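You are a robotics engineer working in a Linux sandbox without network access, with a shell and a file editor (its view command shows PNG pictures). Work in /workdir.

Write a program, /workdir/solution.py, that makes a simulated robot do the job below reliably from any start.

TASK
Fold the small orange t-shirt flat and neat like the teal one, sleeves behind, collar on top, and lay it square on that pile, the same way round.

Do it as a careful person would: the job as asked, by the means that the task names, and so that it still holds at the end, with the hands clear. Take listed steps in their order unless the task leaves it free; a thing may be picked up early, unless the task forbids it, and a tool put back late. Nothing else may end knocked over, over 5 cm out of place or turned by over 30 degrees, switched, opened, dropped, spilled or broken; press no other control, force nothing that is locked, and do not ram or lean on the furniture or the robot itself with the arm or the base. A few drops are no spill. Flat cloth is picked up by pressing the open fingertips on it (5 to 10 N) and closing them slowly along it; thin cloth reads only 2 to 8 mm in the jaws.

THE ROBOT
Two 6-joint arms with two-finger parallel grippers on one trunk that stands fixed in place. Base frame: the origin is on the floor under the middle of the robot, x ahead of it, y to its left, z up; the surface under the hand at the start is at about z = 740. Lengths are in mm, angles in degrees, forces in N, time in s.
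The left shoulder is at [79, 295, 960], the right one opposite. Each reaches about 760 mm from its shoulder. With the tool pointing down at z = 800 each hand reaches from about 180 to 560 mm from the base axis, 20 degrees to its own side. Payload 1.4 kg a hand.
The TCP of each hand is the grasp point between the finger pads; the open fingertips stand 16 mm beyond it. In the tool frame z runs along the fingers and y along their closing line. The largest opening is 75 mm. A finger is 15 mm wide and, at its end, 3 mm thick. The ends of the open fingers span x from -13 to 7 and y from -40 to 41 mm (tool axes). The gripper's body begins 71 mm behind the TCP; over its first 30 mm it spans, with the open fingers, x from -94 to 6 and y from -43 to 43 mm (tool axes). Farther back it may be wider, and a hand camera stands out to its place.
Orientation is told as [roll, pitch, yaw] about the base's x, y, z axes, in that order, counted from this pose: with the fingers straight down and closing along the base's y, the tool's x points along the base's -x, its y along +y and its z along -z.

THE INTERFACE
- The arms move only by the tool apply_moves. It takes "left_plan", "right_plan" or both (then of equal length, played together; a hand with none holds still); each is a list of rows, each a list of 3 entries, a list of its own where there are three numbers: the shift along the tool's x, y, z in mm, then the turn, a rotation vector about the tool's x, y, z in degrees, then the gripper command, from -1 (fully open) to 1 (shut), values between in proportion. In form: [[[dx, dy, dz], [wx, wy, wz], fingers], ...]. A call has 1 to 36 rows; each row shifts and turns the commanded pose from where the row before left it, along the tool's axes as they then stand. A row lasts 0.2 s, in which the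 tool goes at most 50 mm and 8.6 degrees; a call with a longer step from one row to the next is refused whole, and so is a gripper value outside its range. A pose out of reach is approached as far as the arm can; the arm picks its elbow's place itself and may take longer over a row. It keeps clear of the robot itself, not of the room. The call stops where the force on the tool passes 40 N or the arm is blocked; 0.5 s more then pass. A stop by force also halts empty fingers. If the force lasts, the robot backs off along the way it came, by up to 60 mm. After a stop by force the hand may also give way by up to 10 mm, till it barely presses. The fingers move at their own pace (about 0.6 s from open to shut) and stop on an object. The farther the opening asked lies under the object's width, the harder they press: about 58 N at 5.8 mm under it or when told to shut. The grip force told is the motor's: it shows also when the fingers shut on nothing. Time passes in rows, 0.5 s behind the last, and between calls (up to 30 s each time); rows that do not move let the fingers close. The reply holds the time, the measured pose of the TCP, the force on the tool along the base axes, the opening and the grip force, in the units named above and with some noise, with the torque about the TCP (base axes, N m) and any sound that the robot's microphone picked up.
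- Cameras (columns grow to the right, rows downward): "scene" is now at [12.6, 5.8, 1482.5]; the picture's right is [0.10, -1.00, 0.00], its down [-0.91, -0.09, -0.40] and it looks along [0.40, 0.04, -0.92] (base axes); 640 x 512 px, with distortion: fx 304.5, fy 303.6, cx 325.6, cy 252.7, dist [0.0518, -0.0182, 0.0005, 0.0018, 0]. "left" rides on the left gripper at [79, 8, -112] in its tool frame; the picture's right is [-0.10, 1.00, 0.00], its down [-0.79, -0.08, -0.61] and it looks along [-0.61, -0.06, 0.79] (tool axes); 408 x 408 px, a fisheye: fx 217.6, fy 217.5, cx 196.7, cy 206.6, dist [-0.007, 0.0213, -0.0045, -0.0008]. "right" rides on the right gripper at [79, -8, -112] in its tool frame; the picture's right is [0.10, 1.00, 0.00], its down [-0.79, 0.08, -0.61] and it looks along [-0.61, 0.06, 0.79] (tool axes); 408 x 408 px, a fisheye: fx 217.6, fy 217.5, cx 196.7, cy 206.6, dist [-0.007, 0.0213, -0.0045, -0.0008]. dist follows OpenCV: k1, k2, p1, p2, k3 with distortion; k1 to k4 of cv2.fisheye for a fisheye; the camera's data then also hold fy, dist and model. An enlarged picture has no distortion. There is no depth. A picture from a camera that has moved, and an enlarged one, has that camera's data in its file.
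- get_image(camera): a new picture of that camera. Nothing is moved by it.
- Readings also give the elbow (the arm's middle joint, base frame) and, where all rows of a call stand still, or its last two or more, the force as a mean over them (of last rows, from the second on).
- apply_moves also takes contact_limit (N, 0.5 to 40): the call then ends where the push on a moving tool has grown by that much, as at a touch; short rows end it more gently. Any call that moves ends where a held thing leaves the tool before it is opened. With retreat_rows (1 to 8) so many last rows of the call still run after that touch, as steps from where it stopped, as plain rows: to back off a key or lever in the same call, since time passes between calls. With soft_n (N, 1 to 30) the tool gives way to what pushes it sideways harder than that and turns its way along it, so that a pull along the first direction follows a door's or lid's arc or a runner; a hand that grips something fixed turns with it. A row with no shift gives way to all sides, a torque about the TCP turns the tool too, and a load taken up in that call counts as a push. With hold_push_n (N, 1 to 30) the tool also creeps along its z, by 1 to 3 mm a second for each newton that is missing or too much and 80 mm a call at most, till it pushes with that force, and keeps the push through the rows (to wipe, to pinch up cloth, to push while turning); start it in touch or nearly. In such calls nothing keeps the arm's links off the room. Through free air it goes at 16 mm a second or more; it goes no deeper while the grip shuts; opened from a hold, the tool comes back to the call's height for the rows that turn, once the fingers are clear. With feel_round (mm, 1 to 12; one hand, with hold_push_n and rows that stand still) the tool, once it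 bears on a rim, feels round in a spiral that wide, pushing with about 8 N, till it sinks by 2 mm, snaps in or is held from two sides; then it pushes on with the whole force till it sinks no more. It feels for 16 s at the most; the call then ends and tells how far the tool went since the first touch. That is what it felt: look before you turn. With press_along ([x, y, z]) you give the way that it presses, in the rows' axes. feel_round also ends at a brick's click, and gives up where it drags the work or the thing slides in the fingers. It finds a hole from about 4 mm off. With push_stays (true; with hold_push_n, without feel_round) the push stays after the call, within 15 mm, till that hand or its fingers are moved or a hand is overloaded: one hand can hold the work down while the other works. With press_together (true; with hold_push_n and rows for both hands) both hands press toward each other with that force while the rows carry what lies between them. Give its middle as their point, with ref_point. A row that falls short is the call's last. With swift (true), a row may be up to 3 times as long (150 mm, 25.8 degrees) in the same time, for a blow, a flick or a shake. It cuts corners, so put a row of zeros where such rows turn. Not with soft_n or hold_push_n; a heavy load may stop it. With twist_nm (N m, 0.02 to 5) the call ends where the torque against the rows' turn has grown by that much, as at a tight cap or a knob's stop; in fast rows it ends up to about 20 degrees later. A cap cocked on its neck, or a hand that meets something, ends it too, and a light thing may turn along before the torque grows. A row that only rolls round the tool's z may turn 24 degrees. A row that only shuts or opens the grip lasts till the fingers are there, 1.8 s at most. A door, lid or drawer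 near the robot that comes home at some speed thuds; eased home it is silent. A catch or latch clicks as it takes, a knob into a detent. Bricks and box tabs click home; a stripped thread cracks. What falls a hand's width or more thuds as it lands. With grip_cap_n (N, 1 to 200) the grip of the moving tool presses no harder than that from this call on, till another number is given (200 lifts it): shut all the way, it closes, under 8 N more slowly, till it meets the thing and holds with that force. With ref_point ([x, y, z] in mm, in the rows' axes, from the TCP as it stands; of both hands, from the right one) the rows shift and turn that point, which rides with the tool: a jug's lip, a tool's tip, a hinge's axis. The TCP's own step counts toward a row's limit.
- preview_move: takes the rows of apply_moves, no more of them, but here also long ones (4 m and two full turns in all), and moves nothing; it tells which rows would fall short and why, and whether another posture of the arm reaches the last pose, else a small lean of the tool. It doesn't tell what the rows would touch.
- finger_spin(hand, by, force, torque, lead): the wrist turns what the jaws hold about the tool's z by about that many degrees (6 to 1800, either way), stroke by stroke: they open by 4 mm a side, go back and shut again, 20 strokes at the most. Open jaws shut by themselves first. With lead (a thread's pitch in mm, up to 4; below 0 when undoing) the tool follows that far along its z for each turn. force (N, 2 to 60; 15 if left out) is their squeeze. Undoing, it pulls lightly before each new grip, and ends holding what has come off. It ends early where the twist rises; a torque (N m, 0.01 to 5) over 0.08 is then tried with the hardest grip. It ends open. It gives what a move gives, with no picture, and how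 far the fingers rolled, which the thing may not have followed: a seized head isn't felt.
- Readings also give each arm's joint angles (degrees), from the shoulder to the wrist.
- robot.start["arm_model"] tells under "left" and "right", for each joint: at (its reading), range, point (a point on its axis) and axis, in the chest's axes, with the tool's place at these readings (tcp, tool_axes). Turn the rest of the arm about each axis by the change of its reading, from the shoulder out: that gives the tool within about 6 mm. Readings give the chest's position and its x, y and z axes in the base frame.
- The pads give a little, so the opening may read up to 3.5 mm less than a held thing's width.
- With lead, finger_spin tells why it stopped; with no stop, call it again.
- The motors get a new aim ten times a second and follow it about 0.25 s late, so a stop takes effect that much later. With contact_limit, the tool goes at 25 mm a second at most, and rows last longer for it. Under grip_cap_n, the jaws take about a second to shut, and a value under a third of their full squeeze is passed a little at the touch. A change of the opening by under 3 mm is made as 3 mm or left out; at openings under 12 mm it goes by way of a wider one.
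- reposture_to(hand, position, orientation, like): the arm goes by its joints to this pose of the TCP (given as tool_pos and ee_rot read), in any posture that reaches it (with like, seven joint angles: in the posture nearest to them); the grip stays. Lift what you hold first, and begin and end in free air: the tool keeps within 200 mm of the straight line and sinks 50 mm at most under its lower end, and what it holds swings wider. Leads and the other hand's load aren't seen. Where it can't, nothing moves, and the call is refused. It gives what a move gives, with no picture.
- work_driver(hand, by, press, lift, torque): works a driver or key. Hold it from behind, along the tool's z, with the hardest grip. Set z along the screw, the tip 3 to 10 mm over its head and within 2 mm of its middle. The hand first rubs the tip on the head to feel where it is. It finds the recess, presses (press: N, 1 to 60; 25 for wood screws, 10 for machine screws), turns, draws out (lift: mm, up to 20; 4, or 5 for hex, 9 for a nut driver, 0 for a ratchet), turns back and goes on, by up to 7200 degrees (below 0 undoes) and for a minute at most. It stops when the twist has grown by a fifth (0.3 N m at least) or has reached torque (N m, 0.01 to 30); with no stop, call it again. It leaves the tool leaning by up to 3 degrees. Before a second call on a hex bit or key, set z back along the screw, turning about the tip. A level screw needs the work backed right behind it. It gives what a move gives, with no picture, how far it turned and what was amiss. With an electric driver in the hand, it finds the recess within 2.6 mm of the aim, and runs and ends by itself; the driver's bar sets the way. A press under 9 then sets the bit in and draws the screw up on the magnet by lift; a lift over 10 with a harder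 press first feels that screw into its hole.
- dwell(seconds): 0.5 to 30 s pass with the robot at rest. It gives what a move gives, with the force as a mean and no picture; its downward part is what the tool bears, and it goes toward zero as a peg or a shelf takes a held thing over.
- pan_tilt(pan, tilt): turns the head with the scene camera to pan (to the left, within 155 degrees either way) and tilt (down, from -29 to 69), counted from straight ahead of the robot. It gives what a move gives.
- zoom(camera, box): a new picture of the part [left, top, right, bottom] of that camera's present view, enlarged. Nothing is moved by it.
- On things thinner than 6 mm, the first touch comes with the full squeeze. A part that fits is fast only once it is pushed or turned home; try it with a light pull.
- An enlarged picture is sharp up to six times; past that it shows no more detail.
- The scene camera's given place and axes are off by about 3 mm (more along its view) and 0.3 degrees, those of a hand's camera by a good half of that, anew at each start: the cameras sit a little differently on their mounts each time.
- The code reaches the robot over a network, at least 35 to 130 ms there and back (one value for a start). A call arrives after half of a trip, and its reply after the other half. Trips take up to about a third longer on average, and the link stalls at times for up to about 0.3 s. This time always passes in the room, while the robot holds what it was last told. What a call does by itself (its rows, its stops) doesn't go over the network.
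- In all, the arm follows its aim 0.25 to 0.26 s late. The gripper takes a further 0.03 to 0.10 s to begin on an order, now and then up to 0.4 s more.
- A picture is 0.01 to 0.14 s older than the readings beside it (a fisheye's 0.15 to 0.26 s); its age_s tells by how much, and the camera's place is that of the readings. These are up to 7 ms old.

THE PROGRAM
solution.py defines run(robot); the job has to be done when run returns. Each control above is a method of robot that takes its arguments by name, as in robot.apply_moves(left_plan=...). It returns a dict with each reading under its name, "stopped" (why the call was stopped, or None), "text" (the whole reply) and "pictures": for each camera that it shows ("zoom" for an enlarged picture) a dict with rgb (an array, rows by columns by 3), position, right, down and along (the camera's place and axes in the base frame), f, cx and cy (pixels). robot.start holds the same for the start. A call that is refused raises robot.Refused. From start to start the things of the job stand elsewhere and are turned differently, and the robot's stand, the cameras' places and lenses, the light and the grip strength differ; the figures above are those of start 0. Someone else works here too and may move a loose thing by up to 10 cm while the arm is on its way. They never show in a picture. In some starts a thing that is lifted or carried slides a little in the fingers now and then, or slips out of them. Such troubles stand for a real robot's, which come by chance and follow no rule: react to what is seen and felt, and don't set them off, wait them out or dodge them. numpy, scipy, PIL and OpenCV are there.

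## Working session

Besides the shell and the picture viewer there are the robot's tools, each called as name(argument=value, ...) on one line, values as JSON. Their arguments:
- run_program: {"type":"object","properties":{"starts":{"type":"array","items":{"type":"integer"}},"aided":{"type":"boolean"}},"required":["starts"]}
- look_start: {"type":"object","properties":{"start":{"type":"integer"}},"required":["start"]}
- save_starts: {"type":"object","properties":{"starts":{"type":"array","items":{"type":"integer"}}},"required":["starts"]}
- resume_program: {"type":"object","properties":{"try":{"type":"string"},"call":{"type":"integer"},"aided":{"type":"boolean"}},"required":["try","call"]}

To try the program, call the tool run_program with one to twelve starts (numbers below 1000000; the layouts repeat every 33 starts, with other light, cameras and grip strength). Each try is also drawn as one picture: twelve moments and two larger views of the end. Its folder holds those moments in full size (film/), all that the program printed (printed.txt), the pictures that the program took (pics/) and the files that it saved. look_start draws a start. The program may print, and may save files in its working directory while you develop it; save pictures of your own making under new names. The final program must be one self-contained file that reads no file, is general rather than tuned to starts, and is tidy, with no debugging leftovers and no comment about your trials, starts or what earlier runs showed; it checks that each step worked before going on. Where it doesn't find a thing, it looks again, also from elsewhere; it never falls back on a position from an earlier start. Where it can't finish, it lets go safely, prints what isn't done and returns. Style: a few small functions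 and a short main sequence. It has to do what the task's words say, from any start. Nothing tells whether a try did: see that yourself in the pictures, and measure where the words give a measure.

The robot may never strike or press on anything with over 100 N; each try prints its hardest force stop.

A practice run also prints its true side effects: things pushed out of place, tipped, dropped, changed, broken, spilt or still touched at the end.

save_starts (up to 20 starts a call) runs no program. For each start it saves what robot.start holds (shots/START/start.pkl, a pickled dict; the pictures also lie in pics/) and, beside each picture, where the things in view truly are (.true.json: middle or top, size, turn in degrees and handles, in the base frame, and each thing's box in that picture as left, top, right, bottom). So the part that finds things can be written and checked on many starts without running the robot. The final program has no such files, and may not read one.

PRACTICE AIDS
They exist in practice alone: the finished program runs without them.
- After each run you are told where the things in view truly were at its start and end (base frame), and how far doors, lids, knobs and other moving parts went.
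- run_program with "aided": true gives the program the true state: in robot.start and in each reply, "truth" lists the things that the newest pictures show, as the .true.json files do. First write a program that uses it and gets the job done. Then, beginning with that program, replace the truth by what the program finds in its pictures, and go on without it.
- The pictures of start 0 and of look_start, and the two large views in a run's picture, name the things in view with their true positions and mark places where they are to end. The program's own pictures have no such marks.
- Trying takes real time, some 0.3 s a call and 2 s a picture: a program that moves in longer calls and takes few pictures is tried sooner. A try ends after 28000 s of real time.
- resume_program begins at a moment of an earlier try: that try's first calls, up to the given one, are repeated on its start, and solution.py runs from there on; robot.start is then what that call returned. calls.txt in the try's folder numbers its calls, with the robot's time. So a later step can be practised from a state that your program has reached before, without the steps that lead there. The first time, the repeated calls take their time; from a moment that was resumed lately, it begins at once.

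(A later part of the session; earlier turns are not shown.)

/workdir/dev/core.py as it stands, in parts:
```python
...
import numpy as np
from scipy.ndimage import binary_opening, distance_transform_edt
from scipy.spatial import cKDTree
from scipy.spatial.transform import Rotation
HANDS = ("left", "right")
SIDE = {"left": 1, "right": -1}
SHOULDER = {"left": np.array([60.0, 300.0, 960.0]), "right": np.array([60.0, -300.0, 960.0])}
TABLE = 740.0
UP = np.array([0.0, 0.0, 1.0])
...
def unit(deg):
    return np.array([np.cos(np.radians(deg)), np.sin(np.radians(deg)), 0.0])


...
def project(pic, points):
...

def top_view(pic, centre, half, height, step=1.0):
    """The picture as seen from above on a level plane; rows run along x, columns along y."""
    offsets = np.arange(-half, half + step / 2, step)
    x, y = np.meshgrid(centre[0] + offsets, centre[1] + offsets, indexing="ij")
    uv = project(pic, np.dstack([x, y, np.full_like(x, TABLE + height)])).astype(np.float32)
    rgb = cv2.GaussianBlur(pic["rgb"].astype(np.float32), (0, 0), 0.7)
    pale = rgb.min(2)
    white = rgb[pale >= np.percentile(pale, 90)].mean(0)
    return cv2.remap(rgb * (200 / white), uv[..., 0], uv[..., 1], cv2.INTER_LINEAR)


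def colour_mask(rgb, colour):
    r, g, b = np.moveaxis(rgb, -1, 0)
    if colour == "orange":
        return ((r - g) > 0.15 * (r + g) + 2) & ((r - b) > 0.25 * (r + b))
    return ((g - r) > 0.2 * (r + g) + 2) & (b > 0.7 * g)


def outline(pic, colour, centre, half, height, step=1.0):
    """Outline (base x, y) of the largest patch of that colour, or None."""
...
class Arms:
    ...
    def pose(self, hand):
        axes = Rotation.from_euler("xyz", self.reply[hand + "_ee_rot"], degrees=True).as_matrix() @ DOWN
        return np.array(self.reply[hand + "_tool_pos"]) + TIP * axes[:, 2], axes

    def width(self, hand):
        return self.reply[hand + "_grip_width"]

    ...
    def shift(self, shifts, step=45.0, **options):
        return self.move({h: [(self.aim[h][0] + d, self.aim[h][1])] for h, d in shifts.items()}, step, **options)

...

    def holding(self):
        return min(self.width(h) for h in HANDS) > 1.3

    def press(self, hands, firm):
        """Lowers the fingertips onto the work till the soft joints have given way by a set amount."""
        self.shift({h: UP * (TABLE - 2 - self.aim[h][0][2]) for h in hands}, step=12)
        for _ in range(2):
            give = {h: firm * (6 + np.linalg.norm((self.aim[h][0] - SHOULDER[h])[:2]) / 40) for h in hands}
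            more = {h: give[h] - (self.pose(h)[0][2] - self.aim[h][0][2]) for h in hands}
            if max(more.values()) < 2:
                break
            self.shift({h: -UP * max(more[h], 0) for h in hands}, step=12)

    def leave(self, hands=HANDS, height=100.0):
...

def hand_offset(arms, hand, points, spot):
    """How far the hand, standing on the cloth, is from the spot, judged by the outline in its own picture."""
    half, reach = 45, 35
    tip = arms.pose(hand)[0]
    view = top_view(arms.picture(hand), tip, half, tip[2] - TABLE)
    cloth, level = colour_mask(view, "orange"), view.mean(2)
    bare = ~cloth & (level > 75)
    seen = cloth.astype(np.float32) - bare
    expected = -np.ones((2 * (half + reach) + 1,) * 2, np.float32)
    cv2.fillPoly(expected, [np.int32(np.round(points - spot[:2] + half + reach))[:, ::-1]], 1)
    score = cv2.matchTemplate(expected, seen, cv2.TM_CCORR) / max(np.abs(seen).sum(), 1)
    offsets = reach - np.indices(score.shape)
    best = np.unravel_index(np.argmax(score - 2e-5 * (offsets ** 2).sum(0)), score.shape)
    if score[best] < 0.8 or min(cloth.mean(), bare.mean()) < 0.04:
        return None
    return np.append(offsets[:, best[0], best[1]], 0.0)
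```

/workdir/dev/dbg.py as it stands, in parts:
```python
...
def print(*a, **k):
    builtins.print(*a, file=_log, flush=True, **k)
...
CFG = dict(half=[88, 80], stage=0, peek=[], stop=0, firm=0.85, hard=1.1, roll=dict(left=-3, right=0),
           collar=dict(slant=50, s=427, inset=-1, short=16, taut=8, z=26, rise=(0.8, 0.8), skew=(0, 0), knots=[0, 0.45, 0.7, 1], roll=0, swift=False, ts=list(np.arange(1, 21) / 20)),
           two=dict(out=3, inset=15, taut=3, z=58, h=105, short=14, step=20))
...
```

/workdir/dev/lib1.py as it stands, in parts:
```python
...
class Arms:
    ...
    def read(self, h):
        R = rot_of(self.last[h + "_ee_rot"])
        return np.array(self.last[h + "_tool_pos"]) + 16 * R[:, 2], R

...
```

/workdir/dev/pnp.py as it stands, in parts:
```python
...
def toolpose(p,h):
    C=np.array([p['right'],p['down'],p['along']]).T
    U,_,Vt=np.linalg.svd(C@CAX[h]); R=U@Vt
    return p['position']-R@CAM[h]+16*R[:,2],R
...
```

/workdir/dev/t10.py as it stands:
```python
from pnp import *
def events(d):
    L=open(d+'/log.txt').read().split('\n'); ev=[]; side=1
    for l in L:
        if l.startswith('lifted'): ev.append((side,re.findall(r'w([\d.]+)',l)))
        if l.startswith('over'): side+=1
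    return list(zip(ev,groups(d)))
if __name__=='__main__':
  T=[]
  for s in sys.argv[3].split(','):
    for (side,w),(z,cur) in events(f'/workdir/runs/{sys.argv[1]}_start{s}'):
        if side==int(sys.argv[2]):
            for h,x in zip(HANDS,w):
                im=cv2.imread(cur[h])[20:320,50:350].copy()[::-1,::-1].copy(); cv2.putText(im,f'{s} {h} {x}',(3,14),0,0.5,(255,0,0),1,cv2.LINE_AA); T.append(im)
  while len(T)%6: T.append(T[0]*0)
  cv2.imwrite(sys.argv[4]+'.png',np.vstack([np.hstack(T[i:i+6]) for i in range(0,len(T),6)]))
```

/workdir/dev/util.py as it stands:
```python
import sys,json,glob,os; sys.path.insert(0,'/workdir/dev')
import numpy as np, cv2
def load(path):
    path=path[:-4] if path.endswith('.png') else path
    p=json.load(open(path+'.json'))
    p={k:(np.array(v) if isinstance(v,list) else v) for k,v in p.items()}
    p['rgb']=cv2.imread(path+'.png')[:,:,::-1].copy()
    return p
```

View /workdir/dev/a.png

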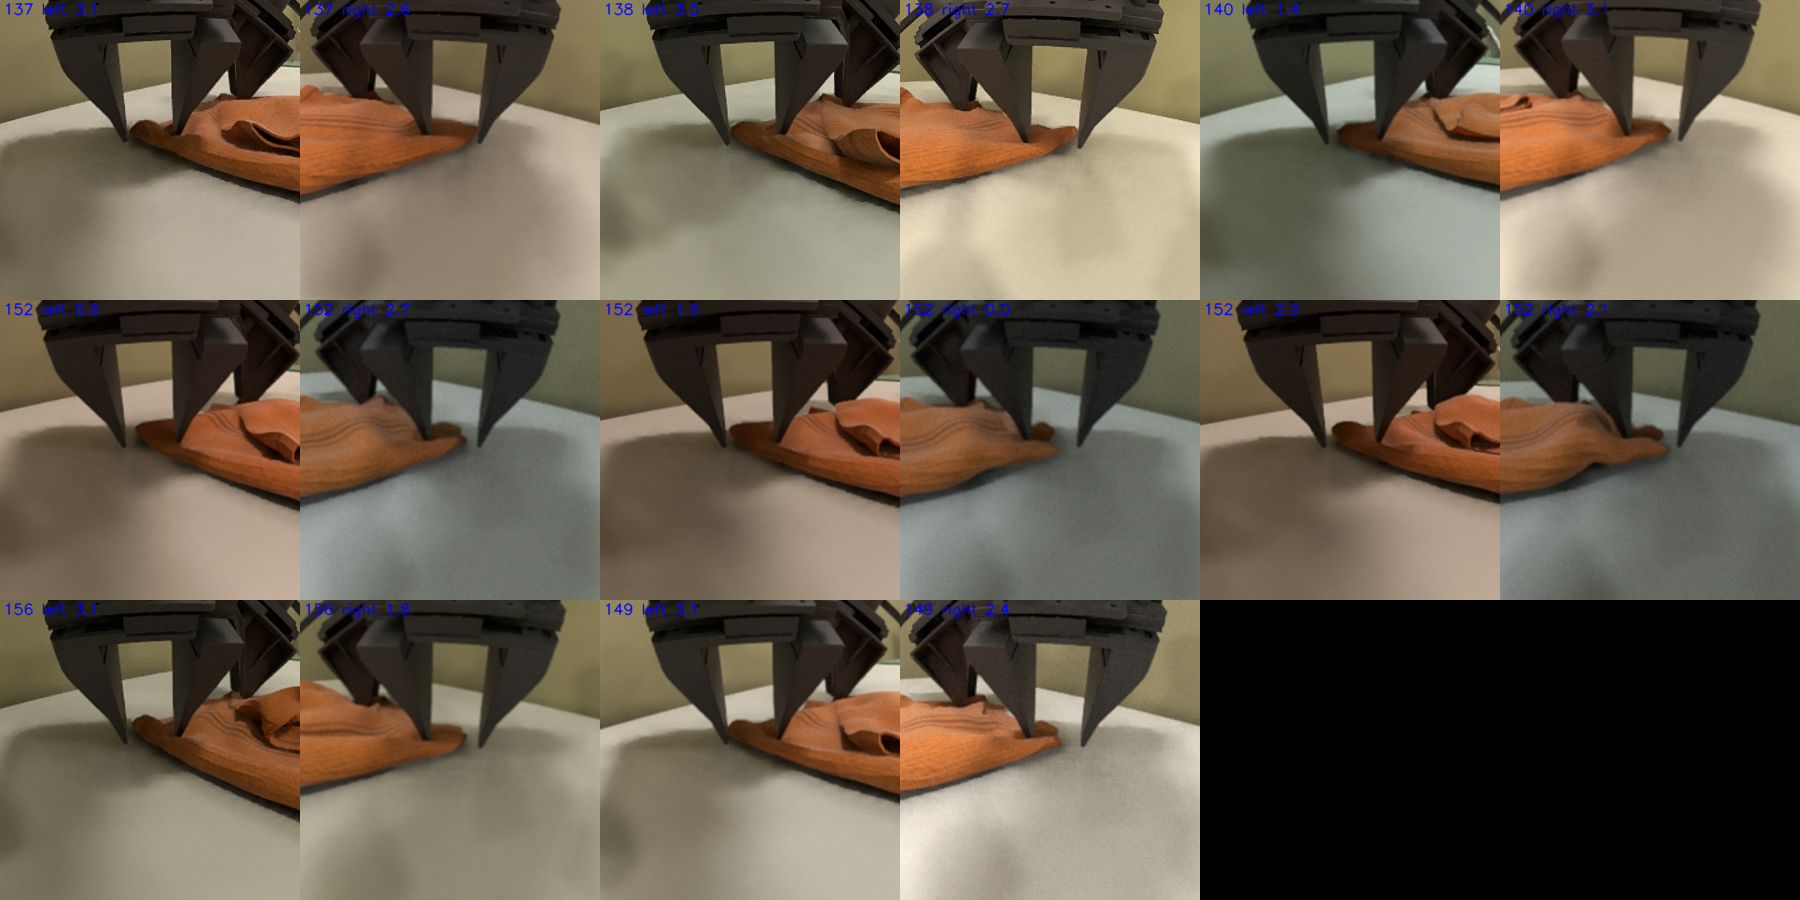

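View /workdir/dev/b.png

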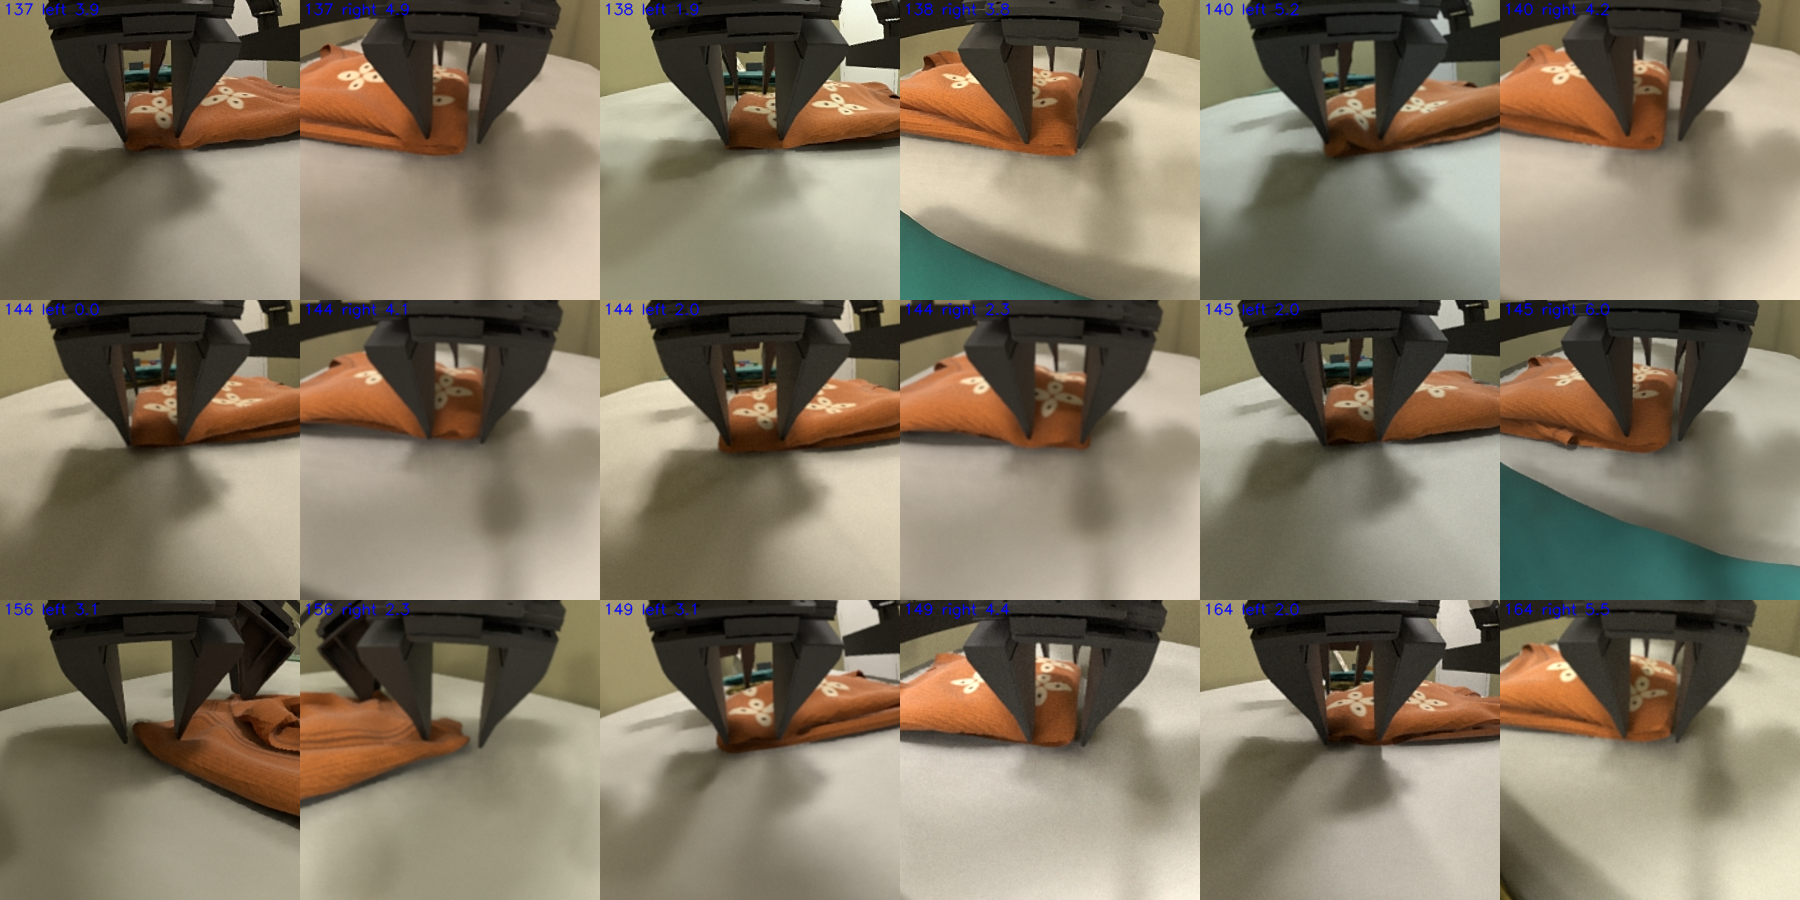

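```bash
cd /workdir/dev; cat > t11.py <<'EOF'
from t10 import *
def balanced(p):
    rgb=cv2.GaussianBlur(p['rgb'].astype(np.float32),(0,0),0.7)
    pale=rgb.min(2); return rgb*(200/rgb[pale>=np.percentile(pale,90)].mean(0))
def measure(p,h,out):
    tip,R=toolpose(p,h); y=R[:,1]*np.sign(R[:,1]@out)
    a,b=np.meshgrid(np.arange(-16,40,1.),np.arange(-14,10,1.))
    up=-p['down']
    uv=project(p,tip+a[...,None]*y+b[...,None]*up).astype(np.float32)
    m=colour_mask(cv2.remap(balanced(p),uv[...,0],uv[...,1],cv2.INTER_LINEAR),'orange')
    m=binary_opening(m,np.ones((2,2)))
    band=m&(b>=-4)&(b<=7)
    return (a[band].max() if band.any() else -99), (b[m&(a<5)].min() if (m&(a<5)).any() else 99)
R={3:[],4:[]}
for run in ('043','046','051'):
  for d in sorted(glob.glob(f'/workdir/runs/{run}_start*')):
    for (side,w),(z,cur) in events(d):
        if side<3 or d[-3:] in('t57','t58'): continue
        for h,x in zip(HANDS,w):
            p=load(cur[h]); tip,_=toolpose(p,h)
            k=3 if tip[0]>560 else 4
            R[k].append((h,)+measure(p,h,unit(SIDE[h]*50) if k==3 else unit(0))+(x,d.split('start')[-1]))
for k in R:
    for h in HANDS:
        print(k,h,' '.join('%d,%d:%s(%s)'%r[1:] for r in sorted(R[k]) if r[0]==h))
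EOF
python3 t11.py
```

```text
3 left 8,-14:2.8(47) 10,-7:1.4(140) 10,-7:3.2(90) 11,-11:2.9(65) 11,-10:3.2(144) 11,-9:0.6(152) 12,-14:2.6(164) 12,-13:3.1(156) 12,-10:1.7(157) 12,-8:2.9(35) 13,-12:3.1(39) 13,-11:3.2(90) 13,-9:2.9(152) 13,-8:3.1(156) 14,-11:2.6(33) 14,-9:1.9(44) 14,-9:3.5(138) 15,-10:3.1(137) 15,-10:3.1(79) 15,-10:3.2(145) 15,-8:1.9(152) 17,-9:3.1(149) 17,-9:3.7(147) 17,-8:3.1(54) 17,-7:3.0(49) 18,-7:3.6(51) 27,-14:3.2(38)
3 right 0,-7:0.0(152) 4,-6:2.2(90) 5,-8:2.4(149) 8,-7:2.7(152) 8,-6:1.8(156) 9,-9:3.1(79) 10,-10:0.0(90) 10,-10:2.3(156) 10,-5:2.1(152) 11,-10:2.6(35) 11,-9:3.1(140) 11,-6:2.9(164) 12,-9:3.4(44) 12,-8:3.4(157) 13,-9:2.2(65) 13,-8:3.1(33) 13,-7:2.8(47) 14,-13:2.2(145) 14,-8:2.3(49) 14,-8:2.4(147) 15,-8:2.9(144) 16,-7:2.6(54) 16,-7:3.1(39) 17,-9:2.6(137) 17,-9:2.8(38) 17,-6:3.4(51) 17,-5:2.7(138)
4 left 9,-14:0.0(157) 11,-14:6.0(38) 12,-14:0.0(44) 14,-14:5.5(35) 15,-14:0.0(144) 15,-14:0.0(157) 15,-14:0.0(157) 15,-14:4.8(65) 16,-14:3.1(39) 16,-14:6.6(54) 17,-14:1.9(49) 17,-14:2.0(164) 17,-14:4.4(47) 18,-14:1.9(138) 18,-14:2.0(145) 18,-14:2.3(44) 19,-14:2.0(79) 19,-14:2.1(33) 19,-14:3.8(152) 19,-14:3.9(137) 19,-14:5.2(140) 21,-11:2.4(51) 23,-12:2.0(144) 24,-14:2.0(90) 24,-14:3.1(149) 24,-14:3.9(156) 27,-14:0.0(157) 39,-14:1.3(80) 39,-14:2.0(71) 39,-14:2.6(80) 39,-14:2.6(80) 39,-14:2.6(91) 39,-14:2.9(72) 39,-14:3.0(77) 39,-14:3.4(66) 39,-14:3.4(68) 39,-14:3.4(68) 39,-14:4.0(87) 39,-14:4.3(72) 39,-14:4.5(84) 39,-14:4.9(71) 39,-14:5.0(77) 39,-14:5.0(87) 39,-14:5.3(87) 39,-14:5.6(66) 39,6:2.8(84) 39,99:1.8(91)
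4 right 8,-14:4.2(140) 10,-14:4.9(137) 10,-14:5.3(44) 11,-14:2.6(54) 11,-14:4.2(33) 11,-14:4.3(47) 11,-14:4.6(152) 12,-14:5.1(79) 12,-14:5.8(157) 12,-14:6.0(145) 13,-14:5.0(39) 13,-14:5.3(44) 13,-14:5.5(164) 15,-14:4.0(65) 15,-14:4.3(90) 15,-14:4.4(35) 15,-14:4.8(51) 15,-14:5.4(157) 15,-14:5.8(157) 16,-14:3.8(138) 16,-14:4.4(149) 16,-14:4.4(156) 16,-14:4.5(38) 17,-14:5.5(49) 18,-14:4.1(144) 25,-14:2.3(144) 26,-14:2.7(157) 39,-14:0.0(80) 39,-14:1.6(72) 39,-14:1.7(71) 39,-14:1.8(68) 39,-14:1.9(66) 39,-14:1.9(68) 39,-14:1.9(80) 39,-14:2.0(91) 39,-14:2.3(87) 39,-14:2.6(77) 39,-14:2.9(80) 39,-14:3.2(91) 39,-14:3.5(71) 39,-14:3.8(72) 39,-14:4.0(87) 39,-14:4.3(66) 39,-14:5.0(84) 39,-14:6.3(77) 39,-6:2.5(84) 39,99:0.0(87)
```

```bash
cd /workdir/dev; grep -E "^(push|beside|teal|orange|LAID|down|across|  stop)" ../runs/051_start164/log.txt | sed -E 's/ +/ /g' | cut -c1-170; for s in 137 138 140 149 152 157; do echo == $s; grep -E "^(push|teal|orange)" ../runs/051_start$s/log.txt | sed -E 's/ +/ /g; s/ 740.//' | cut -c1-140; done; cat dry.py
```

```text
teal [ 304. -516. 740.] -3.9 [221. 192.] goal [ 390. -250.] -16
push 90.0 277 -50 24 -12 open 75 z [ 0.02 0.26 -0.97] [ 0.02 0.26 -0.97] [ 0.07 0.25 -0.97]
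 stopped: stopped in row 3 (right hand): the force on the tool passed its limit at 40 N (the readings are from after the stop); th []
teal [ 304. -516. 740.] -3.9 [221. 192.] goal [ 390. -250.] -16
push 90.0 277 -50 24 -12 open 75 z [ 0.02 0.26 -0.97] [ 0.02 0.26 -0.97] [ 0.07 0.25 -0.97]
beside t=250/1006 | r [ 267 -654 751] e[-4 0 8] F[-1 4 0] w74.8
pushed t=264/1024 | r [ 350 -340 745] e[-2 -3 -3] F[ 0 -2 -1] w74.8
teal [ 375. -259. 740.] -18.8 [221. 183.] goal [ 390. -250.] -16
across t=295/1182 | l [ 278 -154 851] e[-4 -5 9] F[-3 2 0] w2.0 | r [ 236 -286 846] e[3 4 2] F[2 1 0] w5.5
down t=299/1214 | l [ 482 -229 808] e[-9 -8 12] F[-4 3 0] w2.0 | r [ 440 -359 798] e[-3 2 1] F[-4 1 0] w5.5
LAID [-5. -9.] 5.6 [227. 190.] [-125. -108.] [110. 84.]
orange [ 367. -266. 740.] -13.3 [227. 190.] goal [ 299. -525.] 2
push -90.0 264 -55 11 15 open 75 z [-0.06 -0.25 -0.97] [-0.06 -0.25 -0.97] [ 0.01 -0.26 -0.97]
beside t=339/1306 | r [ 410 -129 747] e[-1 4 5] F[-2 -1 1] w75.1
pushed t=352/1413 | r [ 292 -424 744] e[-2 5 -4] F[ 1 2 -1] w75.1
orange [ 341. -540. 740.] 9.8 [221. 200.] goal [ 299. -525.] 2
push 90.0 50 30 -48 -3 open 75 z [ 0.03 -0.17 -0.98] [ 0. 0. -1.] [-0.02 0.17 -0.98]
beside t=363/1427 | r [ 413 -670 752] e[1 0 8] F[0 1 0] w75.1
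pushed t=368/1446 | r [ 368 -590 749] e[ 5 -7 -1] F[ 4 -5 0] w75.1
orange [ 327. -512. 740.] 8.1 [221. 197.] goal [ 299. -525.] 2
== 137
teal [ 419. -565.] 18.5 [219. 194.] goal [ 390. -270.] -8
push 90.0 296 2 13 -27 open 75 z [ 0.11 -0.32 -0.94] [ 0.06 -0.16 -0.98] [ 0.04 0.26 -0.97]
pushed t=185/694 | r [ 364 -368 745] e[ 1 -6 -3] F[ 0 -1 -1] w74.6
teal [ 405. -288.] -12.3 [220. 183.] goal [ 390. -270.] -8
push -90.0 15 -9 19 4 open 75 z [-0.06 -0.25 -0.97] [-0.06 -0.25 -0.97] [-0.04 -0.26 -0.97]
pushed t=200/719 | r [ 429 -206 745] e[ 1 3 -5] F[2 2 0] w74.6
teal [ 401. -299.] -9.8 [220. 184.] goal [ 390. -270.] -8
push 90.0 27 16 -60 2 open 75 z [ 0.04 0.26 -0.97] [ 0.04 0.26 -0.97] [ 0.04 0.26 -0.97]
pushed t=216/739 | r [ 438 -377 745] e[ 2 -4 -4] F[ 3 -2 -1] w74.6
teal [ 399. -282.] -10.8 [220. 183.] goal [ 390. -270.] -8
orange [ 401. -277.] -12.4 [228. 203.] goal [ 418. -559.] 17
push -90.0 283 7 -19 29 open 22 z [-0.06 -0.25 -0.97] [-0.06 -0.25 -0.97] [-0.21 -0.33 -0.92]
pushed t=301/1101 | r [ 375 -468 757] e[2 6 2] F[1 1 0] w22.6
orange [ 410. -564.] 9.2 [225. 202.] goal [ 418. -559.] 17
== 138
teal [ 439. -291.] -27.8 [219. 181.] goal [ 450. -230.] -4
push 90.0 61 16 -57 12 open 75 z [ 0.12 0.23 -0.97] [ 0.12 0.23 -0.97] [ 0.07 0.25 -0.97]
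pushed t=236/963 | r [ 476 -340 753] e[ 0 -4 3] F[-1 0 0] w75.1
teal [ 459. -246.] -17.6 [219. 181.] goal [ 450. -230.] -4
push -90.0 13 -8 18 3 open 75 z [ 0.03 0.08 -1. ] [-0.05 -0.17 -0.98] [-0.02 -0.08 -1. ]
pushed t=251/980 | r [ 489 -167 748] e[ 0 2 -3] F[ 5 3 -1] w75.1
teal [ 451. -267.] -12.0 [219. 182.] goal [ 450. -230.] -4
push 90.0 36 8 -53 7 open 75 z [ 0.05 0.25 -0.97] [ 0.05 0.25 -0.97] [ 0.02 0.26 -0.97]
pushed t=268/1000 | r [ 494 -332 752] e[ 0 -4 2] F[-2 0 0] w75.1
teal [ 455. -243.] -6.5 [219. 183.] goal [ 450. -230.] -4
orange [ 448. -242.] -6.5 [229. 196.] goal [ 433. -287.] -28
push -90.0 47 -8 46 -9 open 75 z [ 0. 0. -1.] [-0.02 -0.17 -0.98] [-0.05 -0.17 -0.98]
pushed t=342/1266 | r [ 502 -201 747] e[ 1 6 -3] F[ 4 3 -1] w75.1
orange [ 436. -290.] -11.4 [229. 195.] goal [ 433. -287.] -28
== 140
teal [ 408. -389.] 17.9 [219. 189.] goal [ 390. -310.] 8
push 90.0 81 -1 20 -10 open 75 z [-0.05 0.17 -0.98] [-0.08 0.25 -0.97] [-0.04 0.26 -0.97]
pushed t=248/1128 | r [ 382 -412 746] e[-2 -5 -3] F[ 1 -2 -2] w74.6
teal [ 389. -310.] 7.2 [219. 186.] goal [ 390. -310.] 8
orange [ 382. -306.] 6.6 [221. 194.] goal [ 400. -386.] 17
push -90.0 83 2 -23 11 open 75 z [ 0.03 -0.26 -0.97] [ 0.03 -0.26 -0.97] [ 0.08 -0.25 -0.97]
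pushed t=326/1397 | r [ 349 -298 745] e[-2 4 -3] F[ 1 2 -1] w75.0
orange [ 400. -379.] 20.9 [217. 198.] goal [ 400. -386.] 17
== 149
teal [ 367. -504.] -12.0 [219. 187.] goal [ 390. -300.] 0
push 90.0 205 -2 -8 12 open 75 z [ 0.05 0.25 -0.97] [ 0.05 0.25 -0.97] [-0. 0.26 -0.97]
pushed t=232/948 | r [ 395 -400 746] e[-4 -5 -3] F[ 2 -2 -1] w75.1
teal [ 393. -297.] -2.7 [219. 184.] goal [ 390. -300.] 0
orange [ 386. -298.] -1.7 [221. 192.] goal [ 359. -504.] -11
push -90.0 207 -4 9 -9 open 75 z [-0.01 -0.26 -0.97] [-0.01 -0.26 -0.97] [-0.05 -0.25 -0.97]
pushed t=310/1251 | r [ 384 -407 746] e[-1 6 -3] F[ 1 1 -1] w75.1
orange [ 365. -498.] -8.3 [221. 195.] goal [ 359. -504.] -11
== 152
teal [ 469. -316.] 0.8 [220. 187.] goal [ 460. -250.] 8
push 90.0 66 5 -24 7 open 75 z [-0. 0.26 -0.97] [-0. 0.26 -0.97] [-0.04 0.26 -0.97]
pushed t=271/1110 | r [ 496 -347 745] e[ 0 -6 -5] F[-1 1 0] w75.0
teal [ 459. -254.] 6.7 [221. 186.] goal [ 460. -250.] 8
orange [ 466. -241.] 0.8 [222. 199.] goal [ 477. -304.] -5
push -90.0 62 18 -12 -6 open 75 z [ 0. -0.26 -0.97] [ 0. -0.26 -0.97] [-0.02 -0.26 -0.97]
pushed t=348/1359 | r [ 473 -205 745] e[-4 3 -6] F[-1 1 0] w75.0
orange [ 469. -295.] -7.2 [225. 198.] goal [ 477. -304.] -5
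== 157
teal [ 553. -473.] 18.7 [219. 191.] goal [ 480. -260.] 20
push 90.0 225 -2 0 1 open 27 z [ 0.47 -0.2 -0.86] [ 0.29 -0.26 -0.92] [-0.03 0.08 -1. ]
pushed t=295/1216 | r [ 516 -355 757] e[ 3 -6 7] F[-5 0 1] w27.2
teal [ 495. -251.] 14.1 [219. 186.] goal [ 480. -260.] 20
teal [ 495. -251.] 14.1 [219. 186.] goal [ 480. -260.] 20
teal [ 495. -251.] 14.2 [219. 186.] goal [ 480. -260.] 20
teal [ 495. -251.] 14.2 [219. 186.] goal [ 480. -260.] 20
teal [ 495. -251.] 14.1 [219. 186.] goal [ 553. -473.] 19
push -90.0 230 -9 1 5 open 75 z [ 0.06 -0.25 -0.97] [ 0.06 -0.25 -0.97] [ 0.08 -0.25 -0.97]
pushed t=446/1728 | r [ 517 -378 751] e[-5 5 0] F[-1 1 -1] w75.1
teal [ 536. -460.] 18.1 [219. 190.] goal [ 553. -473.] 19
import sys,json,re,time,numpy as np
src=open('/workdir/dev/core.py').read()+open('/workdir/dev/steps.py').read()
exec(src)
d=open('/workdir/dev/dbg.py').read(); exec(d[d.index("CFG = dict("):d.index("def REPORT")])
def DBG(*a,**k): pass
_print=print
class Fake:
    def __init__(s): s.log=[]; s.aim={}
    def move(s,paths,step=45,**k):
        for h,p in paths.items():
            for g in p:
                jump=np.degrees(Rotation.from_matrix(s.aim[h][1].T@g[1]).magnitude()) if h in s.aim else 0
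                s.log.append((h,g[0],g[1],margin(h,g[0],g[1]),jump)); s.aim[h]=g[:2]
        return True
    def grip(s,*a): pass
    draw=Arms.draw
    def approach(s,poses,*a): return s.move({h:[p] for h,p in poses.items()})
    def leave(s,*a): pass
    def show(s,full=False):
        for h in HANDS:
            L=[l for l in s.log if l[0]==h]
            if not L: continue
            if full:
                for l in L: _print('   ',h,l[1].round(),'z',l[2][:,2].round(2),'m',round(l[3]),'jump',round(l[4]))
            else: _print('   ',h[0],'min m',round(min(l[3] for l in L)),'at',int(np.argmin([l[3] for l in L])),'jump',round(max(l[4] for l in L)),end='')
        _print()
def pinch(arms,poses,*a):
    arms.move({h:[p] for h,p in poses.items()}); return {h:np.zeros(3) for h in HANDS}
def world(F,m): return np.array([F.at(*p)[:2] for p in m])
def box(F,l,w):
    m=np.zeros((600,600),np.uint8); m[10:10+l,300-w//2:300+w//2]=1
    return world(F,cv2.findContours(m,0,1)[0][0][:,0,::-1]-[10.,300.])
```

```bash
cd /workdir/dev; cp core.py core_051.py; cp steps.py steps_051.py; cp dbg.py dbg_051.py; python3 - <<'EOF'
s=open('core.py').read()
def rep(a,b):
    global s
    assert s.count(a)==1,(s.count(a),a)
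    s=s.replace(a,b)
rep("from scipy.ndimage import binary_opening, distance_transform_edt\n","from scipy.ndimage import binary_dilation, binary_erosion, binary_opening, distance_transform_edt, map_coordinates\nfrom scipy.optimize import least_squares\n")
rep('''def top_view(pic, centre, half, height, step=1.0):
    """The picture as seen from above on a level plane; rows run along x, columns along y."""
    offsets = np.arange(-half, half + step / 2, step)
    x, y = np.meshgrid(centre[0] + offsets, centre[1] + offsets, indexing="ij")
    uv = project(pic, np.dstack([x, y, np.full_like(x, TABLE + height)])).astype(np.float32)
    rgb = cv2.GaussianBlur(pic["rgb"].astype(np.float32), (0, 0), 0.7)
    pale = rgb.min(2)
    white = rgb[pale >= np.percentile(pale, 90)].mean(0)
    return cv2.remap(rgb * (200 / white), uv[..., 0], uv[..., 1], cv2.INTER_LINEAR)
''','''def sight_lines(pic, pixels):
    """Directions in which a hand's camera sees these pixels."""
    lens = np.array([[pic["f"], 0, pic["cx"]], [0, pic["fy"], pic["cy"]], [0, 0, 1.0]])
    flat = cv2.fisheye.undistortPoints(pixels[None].astype(float), lens, np.array(pic["dist"], float))[0]
    lines = flat @ np.array([pic["right"], pic["down"]]) + pic["along"]
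    return lines / np.linalg.norm(lines, axis=1, keepdims=True)


def balanced(pic):
    """The picture, smoothed and freed of its colour cast."""
    rgb = cv2.GaussianBlur(pic["rgb"].astype(np.float32), (0, 0), 0.7)
    pale = rgb.min(2)
    return rgb * (200 / rgb[pale >= np.percentile(pale, 90)].mean(0))


def colours_at(pic, points):
    uv = project(pic, points).astype(np.float32)
    return cv2.remap(balanced(pic), uv[..., 0], uv[..., 1], cv2.INTER_LINEAR)


def top_view(pic, centre, half, height, step=1.0):
    """The picture as seen from above on a level plane; rows run along x, columns along y."""
    offsets = np.arange(-half, half + step / 2, step)
    x, y = np.meshgrid(centre[0] + offsets, centre[1] + offsets, indexing="ij")
    return colours_at(pic, np.dstack([x, y, np.full_like(x, TABLE + height)]))
''')
rep('''        for _ in range(2):
            give = {h: firm * (6 + np.linalg.norm((self.aim[h][0] - SHOULDER[h])[:2]) / 40) for h in hands}
            more = {h: give[h] - (self.pose(h)[0][2] - self.aim[h][0][2]) for h in hands}
            if max(more.values()) < 2:
                break
            self.shift({h: -UP * max(more[h], 0) for h in hands}, step=12)
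''','''        self.bear(hands, firm)
        self.bear(hands, firm)

    def bear(self, hands, firm):
        """Presses the hands down farther where they bear too lightly."""
        give = {h: firm * (6 + np.linalg.norm((self.aim[h][0] - SHOULDER[h])[:2]) / 40) for h in hands}
        more = {h: give[h] - (self.pose(h)[0][2] - self.aim[h][0][2]) for h in hands}
        if max(more.values()) >= 2:
            self.shift({h: -UP * max(more[h], 0) for h in hands}, step=12)
''')
rep('''    def holding(self):
        return min(self.width(h) for h in HANDS) > 1.3
''','''    def holding(self, hands=HANDS):
        return min(self.width(h) for h in hands) > 1.3
''')
i=s.index("def hand_offset(")
s=s[:i]+'''def hand_error(pic, tip, points):
    """Shift and turn from the read to the true pose of a hand that stands on the flat shirt, or None.

    They are those that lay the cloth's border in the hand's own picture best on its known outline."""
    rgb, block = balanced(pic), np.ones((3, 3))
    cloth = binary_opening(colour_mask(rgb, "orange"), block)
    hidden = binary_dilation(binary_opening(~cloth & (rgb.mean(2) < 75), block), block, iterations=4)
    border = np.argwhere(cloth & ~binary_erosion(cloth, block, border_value=1) & ~hidden)[::2, ::-1]
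    if len(border) < 30:
        return None
    lines, corner = sight_lines(pic, border), np.floor(points.min(0)) - 100
    inside = np.zeros(np.int32(np.ptp(points, axis=0) + 200), np.uint8)
    cv2.fillPoly(inside, [np.int32(np.round(points - corner))[:, ::-1].copy()], 1)
    distance = cv2.GaussianBlur(distance_transform_edt(1 - inside) - distance_transform_edt(inside), (0, 0), 1.5)

    def gaps(error):
        tilt = Rotation.from_rotvec(error[2:], degrees=True)
        eye, rays = tilt.apply(pic["position"] - tip), tilt.apply(lines[lines[:, 2] < -0.25])
        far = eye[2] / np.maximum(-rays[:, 2], 0.05)
        spots = tip[:2] + error[:2] + eye[:2] + far[:, None] * rays[:, :2]
        return map_coordinates(distance, (spots - corner).T, order=1, mode="nearest") / np.hypot(1, (far / 200) ** 2)

    def cost(error, scale):
        gap = gaps(error)
        return np.append(gap / (1 + (gap / scale) ** 2) ** 0.3, error[2:] * CFG["prior"])

    error = np.zeros(5)
    for scale in (10, 3, 1):
        error = least_squares(cost, error, args=(scale,)).x
    if np.mean(np.abs(gaps(error)) < 2) < 0.7 or np.linalg.norm(error[:2]) > 35:
        return None
    return np.append(error[:2], 0), Rotation.from_rotvec(error[2:], degrees=True).as_matrix()


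def cloth_end(pic, tip, line):
    """How far the cloth reaches along that line from between the fingertips, by the hand's own picture, or None."""
    along, up = np.meshgrid(np.arange(-16.0, 40), np.arange(-4.0, 8))
    seen = colours_at(pic, tip + along[..., None] * line - up[..., None] * np.asarray(pic["down"]))
    cloth = binary_opening(colour_mask(seen, "orange"), np.ones((2, 2)))
    return along[cloth].max() if cloth.any() else None
'''
open('core.py','w').write(s)
EOF
cat > t12.py <<'EOF'
import core
from pnp import *
import time
rows=pickle.load(open('pnp.pkl','rb'))
rows=[r for r in rows if r['run'] in('051','046')]
cache={}
for prior in (0.3,1.0):
    core.CFG={'prior':prior}; D={h:[] for h in HANDS}; t=time.time(); none=[]
    for r in rows:
        if r['z'] not in cache: cache[r['z']]=outline(load(r['z']),'orange',(430,50),400,3)
        p=load(r['f']); tip,R=toolpose(p,r['h']); e=hand_error(p,tip,cache[r['z']])
        if e is None: none.append((r['st'],r['h'],r['side'],round(r['inl'],2))); continue
        y=R[:,1]; old=Rotation.from_rotvec(r['x'][:3],degrees=True).as_matrix()
        D[r['h']].append([*(e[0][:2]-r['x'][3:5]),np.degrees((e[1]@y)[2]-(old@y)[2]),np.degrees((e[1]@y)[2]-y[2])])
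    print(prior,'t',(time.time()-t)/len(rows),'none',none)
    for h in HANDS: a=np.array(D[h]); print(h,len(a),'std',a.std(0).round(2),'max',np.abs(a).max(0).round(1))
EOF
python3 t12.py
```

```text
0.3 t 0.11011567380693224 none [('149', 'right', 2, np.float64(0.97))]
left 63 std [0.88 1.43 0.82 1.87] max [5.1 8.6 3.  6.5]
right 62 std [3.58 4.12 2.18 2.73] max [25.7 28.7 15.   8.7]
1.0 t 0.07219899646819584 none []
left 63 std [1.01 1.49 1.11 1.66] max [5.7 8.8 4.7 5.6]
right 63 std [6.15 4.16 2.63 2.06] max [40.7 28.7 14.9  6.9]
```

```bash
cd /workdir/dev; cat > t12.py <<'EOF'
import core, core_051
from pnp import *
import time
rows=pickle.load(open('pnp.pkl','rb'))
rows=[r for r in rows if r['run'] in('051','046')]
cache={}
class A:
    def __init__(s,p,tip): s.p,s.tip=p,tip
    def pose(s,h): return s.tip,None
    def picture(s,h): return s.p
for prior in (0.3,):
    core.CFG={'prior':prior}; D={h:[] for h in HANDS}; t=time.time(); none=[]
    for r in rows:
        if r['z'] not in cache: cache[r['z']]=outline(load(r['z']),'orange',(430,50),400,3)
        p=load(r['f']); tip,R=toolpose(p,r['h']); e=hand_error(p,tip,cache[r['z']])
        m=core_051.hand_offset(A(p,tip),r['h'],cache[r['z']],tip)
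        if e is None or m is None: none.append((r['st'],r['h'],r['side'],round(r['inl'],2),m)); continue
        y=R[:,1]; old=Rotation.from_rotvec(r['x'][:3],degrees=True).as_matrix()
        d=[*(e[0][:2]+m[:2]),*(r['x'][3:5]+m[:2]),np.degrees((e[1]@y)[2]-(old@y)[2]),np.degrees((e[1]@y)[2]-y[2])]
        D[r['h']].append(d)
        if np.abs(d[:2]).max()>4.5 or (abs(d[4])>1.5 and r['h']=='left'): print(r['st'],r['h'],r['side'],np.round(d,1),'w',r['w'],'inl %.2f'%r['inl'])
    print(prior,'t',(time.time()-t)/len(rows),'none',none)
    for h in HANDS: a=np.array(D[h]); print(h,len(a),'mean',np.median(a,0).round(2),'std',a.std(0).round(2),'max',np.abs(a).max(0).round(1))
EOF
python3 t12.py
```

```text
68 right 2 [-4.7 -1.2 -4.1 -0.6 -0.3 -4.4] w 3.8 inl 0.96
79 left 1 [-2.5 -0.6 -3.2 -1.5 -1.8  1.2] w 2.4 inl 1.00
80 left 1 [-2.7 -2.6 -3.8 -3.8 -3.  -0.2] w 1.9 inl 1.00
80 right 1 [-4.9 -0.5 -5.5 -0.   0.3  0.8] w 3.8 inl 0.93
91 left 2 [ 5.  -3.  -0.2  5.6 -2.1  2.9] w 3.4 inl 0.91
138 right 1 [-5.6 -0.5 -1.5  0.2 -0.1 -1.9] w 3.5 inl 0.90
138 right 1 [-7.5 -0.5 -6.1 -2.6 -0.5 -1.9] w 3.5 inl 0.91
152 left 2 [ 3.3  5.3  3.4  5.4 -0.3  0.9] w 2.9 inl 0.97
164 left 1 [-1.7 -0.1 -1.6 -0.2  2.9 -2.9] w 2.0 inl 1.00
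0.3 t 0.12210540544419062 none [('149', 'right', 2, np.float64(0.97), array([14., -1.,  0.]))]
left 63 mean [-0.59 -0.62 -0.54 -0.76 -0.02  1.2 ] std [1.75 1.67 1.65 2.   0.82 1.87] max [5.  5.3 3.8 5.6 3.  6.5]
right 62 mean [-0.13 -0.39 -0.17  0.03 -0.24 -1.24] std [1.64 0.73 3.58 4.3  2.18 2.73] max [ 7.5  2.  25.4 29.2 15.   8.7]
```

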